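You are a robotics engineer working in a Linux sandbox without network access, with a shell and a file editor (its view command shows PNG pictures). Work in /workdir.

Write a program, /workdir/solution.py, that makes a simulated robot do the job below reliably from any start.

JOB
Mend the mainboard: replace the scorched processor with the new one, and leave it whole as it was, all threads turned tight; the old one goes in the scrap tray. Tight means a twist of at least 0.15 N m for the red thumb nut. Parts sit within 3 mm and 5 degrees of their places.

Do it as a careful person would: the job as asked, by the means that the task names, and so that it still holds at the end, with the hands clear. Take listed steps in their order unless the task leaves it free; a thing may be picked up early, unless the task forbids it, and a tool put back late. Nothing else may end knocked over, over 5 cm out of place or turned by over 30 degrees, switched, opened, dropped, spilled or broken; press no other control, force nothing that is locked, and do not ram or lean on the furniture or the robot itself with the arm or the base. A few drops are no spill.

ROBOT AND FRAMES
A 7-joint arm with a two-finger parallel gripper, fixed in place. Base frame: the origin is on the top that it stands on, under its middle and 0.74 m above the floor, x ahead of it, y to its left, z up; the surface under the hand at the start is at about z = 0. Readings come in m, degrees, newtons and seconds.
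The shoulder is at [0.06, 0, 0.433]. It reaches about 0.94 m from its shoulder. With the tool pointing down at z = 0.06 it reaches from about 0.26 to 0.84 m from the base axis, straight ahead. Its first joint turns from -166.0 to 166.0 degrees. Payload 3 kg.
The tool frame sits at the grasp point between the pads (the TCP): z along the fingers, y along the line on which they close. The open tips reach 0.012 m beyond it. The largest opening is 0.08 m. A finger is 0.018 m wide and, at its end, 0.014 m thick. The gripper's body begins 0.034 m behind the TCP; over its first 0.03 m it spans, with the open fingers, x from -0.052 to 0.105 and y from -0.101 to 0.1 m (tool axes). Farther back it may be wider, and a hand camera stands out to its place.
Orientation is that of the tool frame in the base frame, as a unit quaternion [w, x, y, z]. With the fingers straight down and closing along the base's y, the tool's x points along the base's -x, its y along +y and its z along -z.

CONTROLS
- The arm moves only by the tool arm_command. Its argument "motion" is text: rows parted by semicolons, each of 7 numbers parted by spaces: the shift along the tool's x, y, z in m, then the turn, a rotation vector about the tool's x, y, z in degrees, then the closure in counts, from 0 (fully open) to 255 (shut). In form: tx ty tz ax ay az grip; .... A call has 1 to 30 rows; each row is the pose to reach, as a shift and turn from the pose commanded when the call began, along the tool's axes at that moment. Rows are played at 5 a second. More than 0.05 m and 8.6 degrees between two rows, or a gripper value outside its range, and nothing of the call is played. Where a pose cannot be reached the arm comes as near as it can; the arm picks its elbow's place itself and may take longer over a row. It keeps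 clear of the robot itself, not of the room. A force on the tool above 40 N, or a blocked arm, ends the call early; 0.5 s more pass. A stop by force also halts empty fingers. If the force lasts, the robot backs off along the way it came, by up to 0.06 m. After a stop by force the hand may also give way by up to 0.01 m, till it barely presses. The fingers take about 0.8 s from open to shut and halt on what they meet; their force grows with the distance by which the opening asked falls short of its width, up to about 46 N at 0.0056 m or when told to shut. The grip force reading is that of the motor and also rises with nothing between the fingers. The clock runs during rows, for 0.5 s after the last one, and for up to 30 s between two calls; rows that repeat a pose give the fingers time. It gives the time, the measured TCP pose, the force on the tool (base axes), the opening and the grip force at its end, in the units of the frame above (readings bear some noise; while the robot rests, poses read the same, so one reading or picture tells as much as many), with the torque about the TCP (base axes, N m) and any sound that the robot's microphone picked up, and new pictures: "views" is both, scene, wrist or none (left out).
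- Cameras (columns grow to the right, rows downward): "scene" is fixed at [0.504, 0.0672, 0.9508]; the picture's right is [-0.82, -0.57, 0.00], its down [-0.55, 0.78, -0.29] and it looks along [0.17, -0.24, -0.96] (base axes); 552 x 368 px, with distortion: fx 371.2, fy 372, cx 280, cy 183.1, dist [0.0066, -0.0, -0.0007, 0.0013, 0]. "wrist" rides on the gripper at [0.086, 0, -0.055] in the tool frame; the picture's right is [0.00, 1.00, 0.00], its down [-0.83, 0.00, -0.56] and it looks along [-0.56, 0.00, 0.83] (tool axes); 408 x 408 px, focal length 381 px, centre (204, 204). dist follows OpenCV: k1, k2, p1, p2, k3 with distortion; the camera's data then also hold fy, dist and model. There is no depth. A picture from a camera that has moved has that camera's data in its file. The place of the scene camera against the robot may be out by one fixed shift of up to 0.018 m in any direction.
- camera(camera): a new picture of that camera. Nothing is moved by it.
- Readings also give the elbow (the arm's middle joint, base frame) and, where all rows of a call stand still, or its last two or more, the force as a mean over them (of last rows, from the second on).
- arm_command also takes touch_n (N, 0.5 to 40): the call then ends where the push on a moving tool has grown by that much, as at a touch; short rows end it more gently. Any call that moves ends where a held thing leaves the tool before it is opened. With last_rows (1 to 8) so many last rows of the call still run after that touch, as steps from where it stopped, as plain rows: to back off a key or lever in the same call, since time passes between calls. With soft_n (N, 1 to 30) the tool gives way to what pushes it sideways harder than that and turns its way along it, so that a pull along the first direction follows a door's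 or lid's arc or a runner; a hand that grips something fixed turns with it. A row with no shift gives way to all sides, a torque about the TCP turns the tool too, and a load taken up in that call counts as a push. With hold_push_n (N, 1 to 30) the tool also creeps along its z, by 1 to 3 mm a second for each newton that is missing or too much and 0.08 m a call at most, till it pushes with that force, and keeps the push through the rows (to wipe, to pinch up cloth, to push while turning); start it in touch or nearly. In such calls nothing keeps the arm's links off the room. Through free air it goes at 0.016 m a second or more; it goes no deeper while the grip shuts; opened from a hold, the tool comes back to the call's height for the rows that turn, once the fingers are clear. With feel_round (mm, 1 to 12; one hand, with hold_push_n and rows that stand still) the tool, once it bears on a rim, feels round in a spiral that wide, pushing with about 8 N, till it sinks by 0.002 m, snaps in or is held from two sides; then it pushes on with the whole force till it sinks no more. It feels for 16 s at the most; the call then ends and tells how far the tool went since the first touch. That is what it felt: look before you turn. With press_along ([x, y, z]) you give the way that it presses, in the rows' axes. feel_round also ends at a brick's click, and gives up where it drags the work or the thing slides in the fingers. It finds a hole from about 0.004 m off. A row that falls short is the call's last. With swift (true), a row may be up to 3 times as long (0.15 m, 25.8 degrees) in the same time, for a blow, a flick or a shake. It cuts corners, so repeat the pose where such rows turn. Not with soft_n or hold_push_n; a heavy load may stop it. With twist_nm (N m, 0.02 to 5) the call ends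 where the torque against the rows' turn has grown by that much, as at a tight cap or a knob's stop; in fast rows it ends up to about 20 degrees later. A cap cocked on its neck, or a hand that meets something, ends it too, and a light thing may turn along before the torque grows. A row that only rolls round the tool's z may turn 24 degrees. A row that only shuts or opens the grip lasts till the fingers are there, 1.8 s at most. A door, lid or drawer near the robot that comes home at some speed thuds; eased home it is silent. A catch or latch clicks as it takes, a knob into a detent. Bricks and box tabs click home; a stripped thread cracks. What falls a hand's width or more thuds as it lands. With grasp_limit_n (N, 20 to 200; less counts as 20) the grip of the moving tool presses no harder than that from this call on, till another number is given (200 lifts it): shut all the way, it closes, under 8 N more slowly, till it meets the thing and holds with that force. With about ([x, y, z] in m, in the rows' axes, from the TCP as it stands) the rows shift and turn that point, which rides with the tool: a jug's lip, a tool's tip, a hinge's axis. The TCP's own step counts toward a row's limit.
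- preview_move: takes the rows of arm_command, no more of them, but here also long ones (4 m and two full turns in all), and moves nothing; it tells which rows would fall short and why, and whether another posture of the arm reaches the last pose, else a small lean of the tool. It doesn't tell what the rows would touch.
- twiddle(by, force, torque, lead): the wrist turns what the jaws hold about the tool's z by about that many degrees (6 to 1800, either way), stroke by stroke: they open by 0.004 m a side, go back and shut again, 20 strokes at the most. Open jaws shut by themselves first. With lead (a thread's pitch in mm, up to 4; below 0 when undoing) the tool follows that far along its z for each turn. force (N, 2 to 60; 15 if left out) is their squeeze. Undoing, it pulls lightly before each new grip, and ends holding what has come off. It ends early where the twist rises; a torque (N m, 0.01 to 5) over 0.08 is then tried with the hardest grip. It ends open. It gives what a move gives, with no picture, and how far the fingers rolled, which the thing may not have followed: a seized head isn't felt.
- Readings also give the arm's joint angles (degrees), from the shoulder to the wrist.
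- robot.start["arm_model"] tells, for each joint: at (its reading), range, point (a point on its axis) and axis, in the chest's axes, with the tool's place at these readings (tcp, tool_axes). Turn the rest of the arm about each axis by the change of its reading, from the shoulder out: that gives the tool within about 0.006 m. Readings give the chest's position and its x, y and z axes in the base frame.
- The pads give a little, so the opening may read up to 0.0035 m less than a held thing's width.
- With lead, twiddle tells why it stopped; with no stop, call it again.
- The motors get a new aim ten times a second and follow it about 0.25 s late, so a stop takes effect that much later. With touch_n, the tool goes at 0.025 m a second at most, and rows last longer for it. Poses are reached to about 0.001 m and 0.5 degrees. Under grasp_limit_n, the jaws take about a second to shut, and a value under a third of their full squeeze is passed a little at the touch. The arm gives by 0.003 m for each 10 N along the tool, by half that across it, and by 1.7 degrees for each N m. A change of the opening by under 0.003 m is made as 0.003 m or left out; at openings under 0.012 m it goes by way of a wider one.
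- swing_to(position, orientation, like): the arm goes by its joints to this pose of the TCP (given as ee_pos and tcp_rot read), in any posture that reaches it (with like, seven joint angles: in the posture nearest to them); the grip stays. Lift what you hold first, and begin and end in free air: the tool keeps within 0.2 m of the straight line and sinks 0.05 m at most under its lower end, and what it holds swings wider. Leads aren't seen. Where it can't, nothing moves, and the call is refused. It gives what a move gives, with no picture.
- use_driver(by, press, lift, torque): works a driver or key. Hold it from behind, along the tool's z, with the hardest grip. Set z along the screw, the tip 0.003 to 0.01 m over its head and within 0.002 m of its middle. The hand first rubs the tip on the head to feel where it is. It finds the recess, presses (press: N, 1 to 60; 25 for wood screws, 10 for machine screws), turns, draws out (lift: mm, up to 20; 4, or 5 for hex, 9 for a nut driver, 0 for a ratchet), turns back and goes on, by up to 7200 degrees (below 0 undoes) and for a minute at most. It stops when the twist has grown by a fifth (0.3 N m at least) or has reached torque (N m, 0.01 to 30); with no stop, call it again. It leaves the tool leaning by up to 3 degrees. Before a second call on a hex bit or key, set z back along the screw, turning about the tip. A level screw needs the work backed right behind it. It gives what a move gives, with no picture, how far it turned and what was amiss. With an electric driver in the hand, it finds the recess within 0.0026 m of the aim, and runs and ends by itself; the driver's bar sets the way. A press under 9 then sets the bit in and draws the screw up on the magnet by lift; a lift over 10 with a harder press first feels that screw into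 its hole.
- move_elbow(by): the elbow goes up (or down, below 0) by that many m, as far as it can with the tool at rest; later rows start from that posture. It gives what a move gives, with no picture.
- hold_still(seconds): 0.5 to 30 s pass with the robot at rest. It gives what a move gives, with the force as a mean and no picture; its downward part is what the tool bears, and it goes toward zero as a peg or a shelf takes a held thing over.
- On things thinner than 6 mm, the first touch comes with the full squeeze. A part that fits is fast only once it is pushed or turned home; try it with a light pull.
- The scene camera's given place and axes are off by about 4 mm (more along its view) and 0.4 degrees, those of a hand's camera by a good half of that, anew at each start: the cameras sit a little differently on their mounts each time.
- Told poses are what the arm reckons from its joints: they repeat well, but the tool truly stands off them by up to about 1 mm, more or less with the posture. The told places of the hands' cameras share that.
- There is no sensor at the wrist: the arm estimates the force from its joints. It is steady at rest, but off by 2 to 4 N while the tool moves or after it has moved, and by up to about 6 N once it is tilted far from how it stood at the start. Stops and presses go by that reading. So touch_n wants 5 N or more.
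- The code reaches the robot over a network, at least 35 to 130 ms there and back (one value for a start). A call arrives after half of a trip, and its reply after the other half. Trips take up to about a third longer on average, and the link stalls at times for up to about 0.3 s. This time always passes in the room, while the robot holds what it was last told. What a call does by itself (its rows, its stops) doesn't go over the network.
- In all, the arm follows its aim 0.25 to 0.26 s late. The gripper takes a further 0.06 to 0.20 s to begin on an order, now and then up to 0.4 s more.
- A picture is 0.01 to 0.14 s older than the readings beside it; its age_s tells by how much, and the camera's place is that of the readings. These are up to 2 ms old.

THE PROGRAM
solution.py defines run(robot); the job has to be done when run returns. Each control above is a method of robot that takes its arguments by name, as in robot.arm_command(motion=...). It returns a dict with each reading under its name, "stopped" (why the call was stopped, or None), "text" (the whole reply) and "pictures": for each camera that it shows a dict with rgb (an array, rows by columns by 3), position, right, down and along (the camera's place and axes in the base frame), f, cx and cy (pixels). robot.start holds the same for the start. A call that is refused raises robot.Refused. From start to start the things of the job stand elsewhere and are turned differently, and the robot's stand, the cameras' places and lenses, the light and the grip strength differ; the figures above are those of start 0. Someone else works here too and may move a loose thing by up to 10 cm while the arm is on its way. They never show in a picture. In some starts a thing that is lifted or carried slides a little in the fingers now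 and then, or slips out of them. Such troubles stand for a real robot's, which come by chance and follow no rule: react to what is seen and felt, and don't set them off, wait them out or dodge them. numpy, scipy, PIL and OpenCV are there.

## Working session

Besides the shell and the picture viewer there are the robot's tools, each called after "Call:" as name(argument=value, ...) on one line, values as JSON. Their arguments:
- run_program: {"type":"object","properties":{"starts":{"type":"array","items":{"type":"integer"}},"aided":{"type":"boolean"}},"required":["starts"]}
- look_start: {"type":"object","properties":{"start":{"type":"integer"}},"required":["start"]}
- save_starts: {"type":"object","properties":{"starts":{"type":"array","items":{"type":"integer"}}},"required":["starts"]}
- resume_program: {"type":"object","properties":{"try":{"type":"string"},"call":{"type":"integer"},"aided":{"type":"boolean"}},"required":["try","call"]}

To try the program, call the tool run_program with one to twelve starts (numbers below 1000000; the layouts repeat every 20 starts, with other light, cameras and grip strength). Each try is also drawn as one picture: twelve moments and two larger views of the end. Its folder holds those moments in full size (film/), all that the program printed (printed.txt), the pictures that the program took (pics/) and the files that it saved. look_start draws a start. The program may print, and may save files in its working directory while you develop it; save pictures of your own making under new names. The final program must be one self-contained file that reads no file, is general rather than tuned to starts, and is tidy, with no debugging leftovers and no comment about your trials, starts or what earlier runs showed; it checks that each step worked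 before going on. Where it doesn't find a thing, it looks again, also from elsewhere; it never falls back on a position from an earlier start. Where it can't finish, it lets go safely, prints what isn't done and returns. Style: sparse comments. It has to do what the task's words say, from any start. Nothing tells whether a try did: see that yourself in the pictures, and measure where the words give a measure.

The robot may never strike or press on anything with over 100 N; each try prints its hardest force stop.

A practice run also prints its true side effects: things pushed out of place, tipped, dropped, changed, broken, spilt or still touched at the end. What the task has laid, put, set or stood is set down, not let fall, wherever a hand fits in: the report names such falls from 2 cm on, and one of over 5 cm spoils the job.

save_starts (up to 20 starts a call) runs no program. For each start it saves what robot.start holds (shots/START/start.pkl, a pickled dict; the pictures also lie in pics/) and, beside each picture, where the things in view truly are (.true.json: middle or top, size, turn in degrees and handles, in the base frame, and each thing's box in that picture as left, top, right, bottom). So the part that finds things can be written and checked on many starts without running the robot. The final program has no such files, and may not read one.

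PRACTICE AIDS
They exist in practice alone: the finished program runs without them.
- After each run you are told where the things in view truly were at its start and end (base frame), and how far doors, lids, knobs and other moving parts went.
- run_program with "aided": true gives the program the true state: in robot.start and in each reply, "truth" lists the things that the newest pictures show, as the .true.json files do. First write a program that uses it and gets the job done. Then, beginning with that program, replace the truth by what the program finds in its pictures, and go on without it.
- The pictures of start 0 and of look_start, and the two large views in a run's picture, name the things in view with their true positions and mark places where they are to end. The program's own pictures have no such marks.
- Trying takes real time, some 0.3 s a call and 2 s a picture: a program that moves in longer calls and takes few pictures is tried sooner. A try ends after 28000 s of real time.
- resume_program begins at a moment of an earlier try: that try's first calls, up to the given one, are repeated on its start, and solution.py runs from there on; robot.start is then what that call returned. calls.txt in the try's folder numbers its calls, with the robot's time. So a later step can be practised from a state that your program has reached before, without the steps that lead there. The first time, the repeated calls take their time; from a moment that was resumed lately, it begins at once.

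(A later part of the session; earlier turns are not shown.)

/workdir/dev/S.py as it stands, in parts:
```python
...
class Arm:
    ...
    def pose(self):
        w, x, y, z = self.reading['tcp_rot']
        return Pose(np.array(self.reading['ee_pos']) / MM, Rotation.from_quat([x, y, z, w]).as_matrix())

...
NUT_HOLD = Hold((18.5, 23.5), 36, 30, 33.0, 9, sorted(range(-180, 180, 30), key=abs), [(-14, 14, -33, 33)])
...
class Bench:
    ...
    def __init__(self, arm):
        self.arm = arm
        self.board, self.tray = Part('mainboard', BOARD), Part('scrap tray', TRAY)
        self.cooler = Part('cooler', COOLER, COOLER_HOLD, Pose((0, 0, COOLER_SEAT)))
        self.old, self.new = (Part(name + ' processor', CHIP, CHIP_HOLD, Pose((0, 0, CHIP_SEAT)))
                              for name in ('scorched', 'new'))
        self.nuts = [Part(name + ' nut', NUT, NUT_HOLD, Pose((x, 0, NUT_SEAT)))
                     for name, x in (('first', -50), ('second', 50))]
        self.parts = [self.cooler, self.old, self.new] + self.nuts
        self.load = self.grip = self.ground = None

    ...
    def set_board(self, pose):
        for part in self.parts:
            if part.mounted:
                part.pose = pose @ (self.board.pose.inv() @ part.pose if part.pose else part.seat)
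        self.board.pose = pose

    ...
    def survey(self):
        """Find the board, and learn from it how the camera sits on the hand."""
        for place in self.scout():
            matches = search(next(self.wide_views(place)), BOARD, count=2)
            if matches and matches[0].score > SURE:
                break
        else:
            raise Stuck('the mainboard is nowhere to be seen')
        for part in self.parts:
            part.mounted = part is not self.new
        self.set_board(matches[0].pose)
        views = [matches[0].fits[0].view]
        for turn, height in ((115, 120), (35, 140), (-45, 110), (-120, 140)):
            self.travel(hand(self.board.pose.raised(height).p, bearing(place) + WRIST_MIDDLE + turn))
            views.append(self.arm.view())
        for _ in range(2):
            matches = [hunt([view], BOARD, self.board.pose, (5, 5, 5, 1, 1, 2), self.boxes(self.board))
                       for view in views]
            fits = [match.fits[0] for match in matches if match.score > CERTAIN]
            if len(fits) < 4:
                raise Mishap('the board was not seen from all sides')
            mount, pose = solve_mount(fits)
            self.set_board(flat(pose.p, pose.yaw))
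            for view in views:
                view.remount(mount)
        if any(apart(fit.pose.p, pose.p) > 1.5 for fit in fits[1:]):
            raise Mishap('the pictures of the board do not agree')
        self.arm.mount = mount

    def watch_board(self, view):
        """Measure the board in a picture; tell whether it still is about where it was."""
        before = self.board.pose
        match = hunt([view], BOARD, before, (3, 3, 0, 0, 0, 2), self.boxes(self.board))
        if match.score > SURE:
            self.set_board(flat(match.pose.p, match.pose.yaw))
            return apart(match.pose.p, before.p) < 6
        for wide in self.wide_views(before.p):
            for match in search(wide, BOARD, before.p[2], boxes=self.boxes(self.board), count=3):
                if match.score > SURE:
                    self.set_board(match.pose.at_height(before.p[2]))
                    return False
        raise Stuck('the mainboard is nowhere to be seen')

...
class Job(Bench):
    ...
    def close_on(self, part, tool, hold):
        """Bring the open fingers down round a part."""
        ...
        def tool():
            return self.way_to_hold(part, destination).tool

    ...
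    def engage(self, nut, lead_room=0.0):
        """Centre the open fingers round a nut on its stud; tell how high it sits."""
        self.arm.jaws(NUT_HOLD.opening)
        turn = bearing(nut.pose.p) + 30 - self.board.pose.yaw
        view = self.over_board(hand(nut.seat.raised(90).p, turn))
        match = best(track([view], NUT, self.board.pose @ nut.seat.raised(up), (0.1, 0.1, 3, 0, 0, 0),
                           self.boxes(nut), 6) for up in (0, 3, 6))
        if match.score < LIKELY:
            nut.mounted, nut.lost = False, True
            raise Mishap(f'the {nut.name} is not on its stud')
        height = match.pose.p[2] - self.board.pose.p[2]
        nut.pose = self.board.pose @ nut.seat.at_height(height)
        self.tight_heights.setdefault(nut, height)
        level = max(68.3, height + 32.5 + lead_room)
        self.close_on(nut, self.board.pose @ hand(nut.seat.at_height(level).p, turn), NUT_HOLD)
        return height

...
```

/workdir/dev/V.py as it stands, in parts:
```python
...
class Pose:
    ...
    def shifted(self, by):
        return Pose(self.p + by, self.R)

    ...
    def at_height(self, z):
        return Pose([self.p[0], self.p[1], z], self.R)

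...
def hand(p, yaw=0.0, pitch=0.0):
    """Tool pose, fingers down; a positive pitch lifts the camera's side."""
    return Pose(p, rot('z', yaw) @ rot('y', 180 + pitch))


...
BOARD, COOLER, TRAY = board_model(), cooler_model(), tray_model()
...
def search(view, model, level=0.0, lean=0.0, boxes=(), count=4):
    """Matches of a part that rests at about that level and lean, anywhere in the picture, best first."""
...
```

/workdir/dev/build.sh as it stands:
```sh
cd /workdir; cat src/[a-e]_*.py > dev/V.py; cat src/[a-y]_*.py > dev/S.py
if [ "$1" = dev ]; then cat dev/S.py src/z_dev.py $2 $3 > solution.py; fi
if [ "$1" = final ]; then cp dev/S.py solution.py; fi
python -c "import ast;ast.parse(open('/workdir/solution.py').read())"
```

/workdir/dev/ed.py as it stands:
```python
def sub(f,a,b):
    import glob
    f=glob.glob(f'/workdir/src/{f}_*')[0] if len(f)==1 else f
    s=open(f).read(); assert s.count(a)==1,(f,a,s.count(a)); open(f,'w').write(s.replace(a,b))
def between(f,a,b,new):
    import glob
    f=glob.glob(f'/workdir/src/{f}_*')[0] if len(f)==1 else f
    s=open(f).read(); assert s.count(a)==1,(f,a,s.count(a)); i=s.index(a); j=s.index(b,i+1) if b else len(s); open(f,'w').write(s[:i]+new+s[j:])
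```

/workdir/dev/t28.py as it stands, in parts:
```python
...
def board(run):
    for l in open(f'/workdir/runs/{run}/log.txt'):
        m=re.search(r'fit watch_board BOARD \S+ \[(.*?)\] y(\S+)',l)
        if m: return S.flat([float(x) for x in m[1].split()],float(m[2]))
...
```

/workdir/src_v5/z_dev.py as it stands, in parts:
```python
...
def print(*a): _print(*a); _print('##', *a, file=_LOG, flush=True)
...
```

```bash
cd /workdir && for s in 100 101 102 103 104 105 106 107 109 110 111; do echo -n "$s: "; grep ">> twist\|nip_up>engage>over_board>view" runs/019_start$s/log.txt | sed 's/.*PIC.*/|/; s/ *>> twist //; s/[][(), ]\+/ /g' | awk '{printf "%s(%s) ", $1, $2}'; echo; grep "wring>grasp" runs/019_start$s/log.txt | head -1 | grep -o "w[0-9.]*/[0-9.]*";  awk '/==== STEP 7/{f=1} /==== STEP 9/{print "9"} f&&/watch_board BOARD/{print}' runs/019_start$s/log.txt | sed 's/.*BOARD [^ ]* //; s/ tl.*//' | tr -s ' ' | tr '\n' ' ' | awk '{print substr($0,1,30), "...", substr($0,index($0," 9 "))}'; done; cat dev/x_tq.py
```

```text
100: |() 0.06(42.0) 0.16(-18.0) 0.05(-37.0) 0.30(-39.0) |() 0.20(8.0) -0.04(1.0) 0.19(-3.0) |() 0.34(-40.0) 0.20(-40.0) |() 0.23(-5.0) 0.19(-7.0) 
w20.8/44.4
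[ 630.7 -251.24 -0.11] y0.15 [ ...  9 [ 629.42 -250.3 -0.11] y0.07 [ 629.1 -249.55 -0.11] y-0.46 [ 629.09 -248.98 -0.11] y-0.25 [ 628.24 -248.69 -0.11] y-1.05 [ 628.51 -248.59 -0.11] y-0.88 
101: |() 0.00(177.0) -0.02(117.0) -0.12(57.0) 0.20(1.0) 0.21(-13.0) |() 0.14(-16.0) 0.23(-21.0) 0.22(-21.0) |() 0.20(-14.0) 0.15(-14.0) |() 0.34(-23.0) 0.12(-24.0) 0.14(-24.0) 0.19(-25.0) 
w20.7/39.3
[ 580.7 -254.04 -0.22] y-0.12  ...  9 [ 581.16 -254.21 -0.22] y-0.48 [ 580.83 -254.47 -0.22] y-0.42 [ 581.41 -255.16 -0.22] y-0.80 [ 581.06 -255.05 -0.22] y-0.97 [ 581.87 -255.49 -0.22] y-1.54 
102: |() -0.03(172.0) -0.02(111.0) -0.15(51.0) 0.16(-7.0) 0.27(-19.0) |() 0.05(5.0) 0.04(0.0) 0.32(0.0) 0.21(-1.0) |() 0.38(-20.0) 0.19(-21.0) |() 0.27(-2.0) 0.26(-2.0) 
w21.1/36.1
[ 630.6 -252.43 -0.17] y-0.03  ...  9 [ 630.06 -251.87 -0.17] y-0.43 [ 629.47 -251.47 -0.17] y-0.90 [ 629.76 -251.73 -0.17] y-1.04 [ 629.28 -251.52 -0.17] y-1.26 [ 629.48 -251.45 -0.17] y-1.27 
103: |() 0.10(107.0) 0.00(47.0) 0.17(-14.0) 0.17(-43.0) |() 0.41(7.0) 0.17(-21.0) |() 0.10(-43.0) 0.12(-44.0) 0.23(-44.0) 0.13(-45.0) 0.15(-45.0) |() 0.15(-25.0) 0.32(-27.0) 
w20.8/43.5
[ 529.87 -301.84 0.07] y-0.17  ...  9 [ 530.32 -300.36 0.07] y0.03 [ 530.05 -299.5 0.07] y-0.57 [ 529.97 -299.65 0.07] y-0.40 [ 529.38 -298.46 0.07] y-1.42 [ 529.75 -298.62 0.07] y-1.26 
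104: |() -0.03(173.0) -0.05(114.0) 0.01(54.0) 0.33(-5.0) 0.17(-13.0) |() 0.37(-20.0) 0.30(-22.0) |() 0.17(-14.0) 0.18(-14.0) |() 0.22(-24.0) 0.25(-25.0) 
w20.8/44.6
[ 579.02 -251.52 -0.02] y-0.13 ...  9 [ 579.74 -251.23 -0.02] y-0.16 [ 579.32 -250.7 -0.02] y-0.41 [ 579.36 -250.72 -0.02] y-0.44 [ 579.02 -250.24 -0.02] y-0.72 [ 579.54 -250.6 -0.02] y-0.74 
105: |() 0.08(-10.0) 0.24(-42.0) 0.20(-48.0) |() 0.29(0.0) 0.14(-12.0) 0.28(-15.0) |() 0.22(-48.0) 0.19(-49.0) |() 0.15(-16.0) 0.33(-17.0) 
w21.1/40.1
[ 629.96 -250.22 0.03] y-0.54  ...  9 [ 629.12 -248.96 0.03] y-1.49 [ 628.82 -248.44 0.03] y-1.80 [ 629.32 -248.45 0.03] y-1.67 [ 628.56 -247.82 0.03] y-2.07 [ 628.72 -248.23 0.03] y-1.90 
106: |() -0.04(148.0) 0.08(88.0) -0.01(27.0) 0.02(-32.0) -0.03(-92.0) -0.03(-152.0) |() 0.02(135.0) 0.02(75.0) 0.06(15.0) 0.19(-46.0) 0.14(-105.0) 0.22(-165.0) |() 0.19(173.0) 0.33(170.0) |() 0.32(170.0) 0.09(169.0) 0.08(166.0) 0.06(164.0) 0.26(164.0) |() 0.27(168.0) 0.11(168.0) 0.19(168.0) 
w21.0/46.2
[ 529.57 -253.47 -0.25] y-0.18 ...  9 [ 530.4 -253.99 -0.25] y-0.01 [ 529.82 -254.56 -0.25] y0.28 [ 530.72 -255.12 -0.25] y-0.30 [ 530.1 -255.37 -0.25] y-0.26 [ 530.87 -255.95 -0.25] y-1.78 [ 530.94 -256.46 -0.25] y-1.51 
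107: |() 0.13(-8.0) 0.24(-30.0) 0.03(-33.0) 0.08(-35.0) 0.04(-35.0) 0.02(-36.0) |() 0.28(-33.0) 0.34(-38.0) |() 0.03(-37.0) 0.25(-37.0) 0.07(-37.0) 0.08(-38.0) 0.33(-38.0) |() 0.32(-41.0) 0.13(-42.0) 0.13(-43.0) 0.18(-43.0) |() 0.36(-39.0) 0.07(-39.0) -0.03(-40.0) 0.02(-40.0) 0.23(-40.0) 
w20.9/41.5
[ 580.09 -253.28 -0.01] y-0.47 ...  9 [ 580.8 -253.65 -0.01] y-1.25 [ 580.39 -252.85 -0.01] y-1.66 [ 580.75 -253.38 -0.01] y-1.77 [ 580.56 -253.28 -0.01] y-1.92 [ 581.08 -253.71 -0.01] y-2.46 [ 581.17 -253.83 -0.01] y-2.43 
109: |() -0.05(28.0) 0.21(-30.0) 0.06(-53.0) 0.24(-57.0) |() 0.26(33.0) 0.04(8.0) -0.02(2.0) 0.23(-1.0) |() 0.38(-58.0) 0.33(-58.0) |() 0.26(-2.0) 0.17(-4.0) 
w20.9/41.8
[ 630.11 -251.91 -0.35] y0.21  ...  9 [ 631.45 -250.79 -0.35] y2.37 [ 631.5 -251.29 -0.35] y2.41 [ 631.9 -251.35 -0.35] y2.14 [ 631.88 -251.59 -0.35] y2.08 [ 631.92 -251.91 -0.35] y1.89 
110: |() 0.40(-12.0) 0.20(-21.0) |() 0.03(5.0) 0.23(-2.0) 0.14(-5.0) 0.44(-6.0) |() 0.26(-23.0) 0.01(-23.0) 0.07(-23.0) 0.20(-24.0) |() 0.18(-7.0) 0.20(-8.0) 
w20.9/40.0
[ 478.87 -253.77 -0.23] y0.24  ...  9 [ 478.48 -254.02 -0.23] y-0.21 [ 478.01 -253.88 -0.23] y-0.14 [ 478.62 -254.66 -0.23] y-1.35 [ 477.96 -254.97 -0.23] y-1.30 [ 478.92 -256.22 -0.23] y-2.59 
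111: |() 0.02(-13.0) 0.19(-61.0) 0.29(-64.0) |() 0.28(-169.0) 0.14(-174.0) 0.19(-176.0) |() -0.04(-65.0) 0.21(-65.0) 0.32(-65.0) |() -0.01(-177.0) -0.01(-178.0) 0.17(179.0) 0.11(179.0) 0.20(178.0) 
w20.8/47.8
[ 630.32 -352.66 -0.01] y0.02  ...  9 [ 628.96 -351.66 -0.01] y-0.17 [ 628.75 -351.74 -0.01] y-0.15 [ 628.86 -352.14 -0.01] y-0.29 [ 628.75 -352.39 -0.01] y-0.25 [ 629.19 -353.1 -0.01] y-0.86 

def _exp(self):
    a=self.arm; r=a.robot
    self.engage(self.nuts[0])
    def T(n=6):
        out=[a.reading['torque'][2]]
        for _ in range(n):
            a.play([a.aim]); out.append(a.reading['torque'][2])
        return out
    print('rest',T(8))
    x=r.hold_still(seconds=2); print(x['text'][:600].replace('\n',' | '))
    print('cam',[r.r.camera(camera='wrist').get('torque') for _ in range(2)])
    for k in range(6):
        a.grasp(200)
        a.play([a.aim.turned(angle) for angle in (12, 24, 36, 46, 52, 56, 60)])
        w=T() if k<4 else [r.hold_still(seconds=1)['torque'][2] for _ in range(3)]
        a.jaws(29); o=T() if k<4 else [r.hold_still(seconds=1)['torque'][2] for _ in range(3)]
        a.play([a.aim.turned(angle) for angle in (-20, -40, -60)])
        print('W',w,'O',o,round(np.mean(w)-np.mean(o),3))
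    for lim in (0.15,0.2,0.25,0.3,0.4,0.5):
        a.grasp(200); s=a.aim
        a.play([a.aim.turned(angle) for angle in range(3,61,3)],twist_nm=lim,touch_n=40)
        print('lim',lim,round(wrap(a.pose.yaw-s.yaw)),a.reading['torque'][2],(a.reading['stopped'] or '')[:90])
        a.aim=a.pose; a.jaws(29); a.go(s)
    a.jaws(29)
    for lim in (0.08,0.12,0.16):
        s=a.aim; a.play([a.aim.turned(angle) for angle in range(3,61,3)],twist_nm=lim,touch_n=40)
        print('free lim',lim,round(wrap(a.pose.yaw-s.yaw)),(a.reading['stopped'] or '')[:60]); a.aim=a.pose; a.go(s)
    for tq in (0.2,0.3):
        a.twiddle(by=120,lead=0.7,torque=tq); print('tw',tq,[l[:300] for l in a.reading['text'].split('\n') if not l.startswith(('chest','elbow','truth','time','ee_pos','tcp_rot','joint','width'))])
Job.steps = lambda self: [('survey', self.survey), ('exp', lambda: _exp(self))]
```

```bash
cd /workdir && python - <<'EOF'
import re,glob,numpy as np
np.set_printoptions(suppress=True,precision=1,linewidth=200)
for d in sorted(glob.glob('runs/019_*')):
    st=0;P={};first=None
    for l in open(d+'/log.txt'):
        m=re.match(r'==== STEP (\d+)',l)
        if m: st=int(m[1])
        m=re.search(r'watch_board BOARD \S+ \[(.*?)\] y(\S+)',l)
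        if m:
            p=np.r_[np.array(m[1].split(),float)[:2],float(m[2])]
            if first is None: first=p
            P.setdefault(st,p-first); last=p-first
    print(d[-3:],*[P.get(k) for k in (3,7,9)],last)
EOF
ls runs/019_start100 | head -20
```

```text
100 [-0.   0.7  0.1] [0.2 0.5 0.1] [-1.1  1.4  0. ] [-2.   3.1 -0.9]
101 [ 0.4 -0.2 -0.1] [ 0.3 -0.5 -0.1] [ 0.8 -0.7 -0.5] [ 1.5 -2.  -1.5]
102 [-0.1  0.8  0.1] [-0.1  0.7  0. ] [-0.6  1.2 -0.4] [-1.2  1.7 -1.2]
103 [0.  1.2 0.1] [0.  1.  0.1] [0.5 2.4 0.3] [-0.1  4.2 -1. ]
104 [-0.5  1.2 -0. ] [-0.5  1.  -0.1] [ 0.3  1.3 -0.1] [ 0.1  2.  -0.7]
105 [-0.8  1.9 -0.5] [-0.6  1.9 -0.5] [-1.4  3.2 -1.5] [-1.8  3.9 -1.9]
106 [ 0.2  0.3 -0.2] [ 0.   0.2 -0.2] [ 0.8 -0.3 -0. ] [ 1.4 -2.8 -1.5]
107 [-0.   0.3 -0.1] [ 0.2  0.1 -0.2] [ 0.9 -0.2 -1. ] [ 1.3 -0.4 -2.2]
108 [-0.2  1.1  0. ] None None [0.  0.9 0.1]
109 [-0.1 -0.  -0. ] [-0.1  0.2  0. ] [1.2 1.3 2.2] [1.7 0.2 1.7]
110 [-0.1  0.3  0.5] [-0.2  0.2  0.5] [-0.6 -0.1  0. ] [-0.2 -2.3 -2.4]
111 [-0.3  0.6  0. ] [-0.1  0.7  0. ] [-1.5  1.7 -0.2] [-1.2  0.2 -0.8]
calls.txt
film
film.png
log.txt
pics
printed.txt
solution.py
states.json
views.json
```

```bash
cd /workdir/dev && cat > e42.py <<'EOF'
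from ed import *
sub('h',"self.load = self.grip = self.ground = None","self.load = self.grip = self.ground = self.home = None")
sub('h',"        self.arm.mount = mount\n","        self.arm.mount, self.home = mount, self.board.pose\n")
sub('h',"""                    self.set_board(match.pose.at_height(before.p[2]))
""","""                    self.home = match.pose.at_height(before.p[2])
                    self.set_board(self.home)
""")
sub('i','''        """Centre the open fingers round a nut on its stud; tell how high it sits."""
''','''        """Bring the open fingers round a nut on its stud; tell how high it sits.

        Each grip drags the light board a little, so it is aimed toward where the board belongs.
        """
''')
sub('i',"""        self.close_on(nut, self.board.pose @ hand(nut.seat.at_height(level).p, turn), NUT_HOLD)
""","""        tool = self.board.pose @ hand(nut.seat.at_height(level).p, turn)
        creep = self.board.pose(nut.seat.p) - self.home(nut.seat.p)
        self.close_on(nut, tool.shifted(-np.clip(creep, -0.8, 0.8)), NUT_HOLD)
""")
EOF
python e42.py && sh build.sh dev && cp -r ../src ../src_v6
```

```text
(no output)
```

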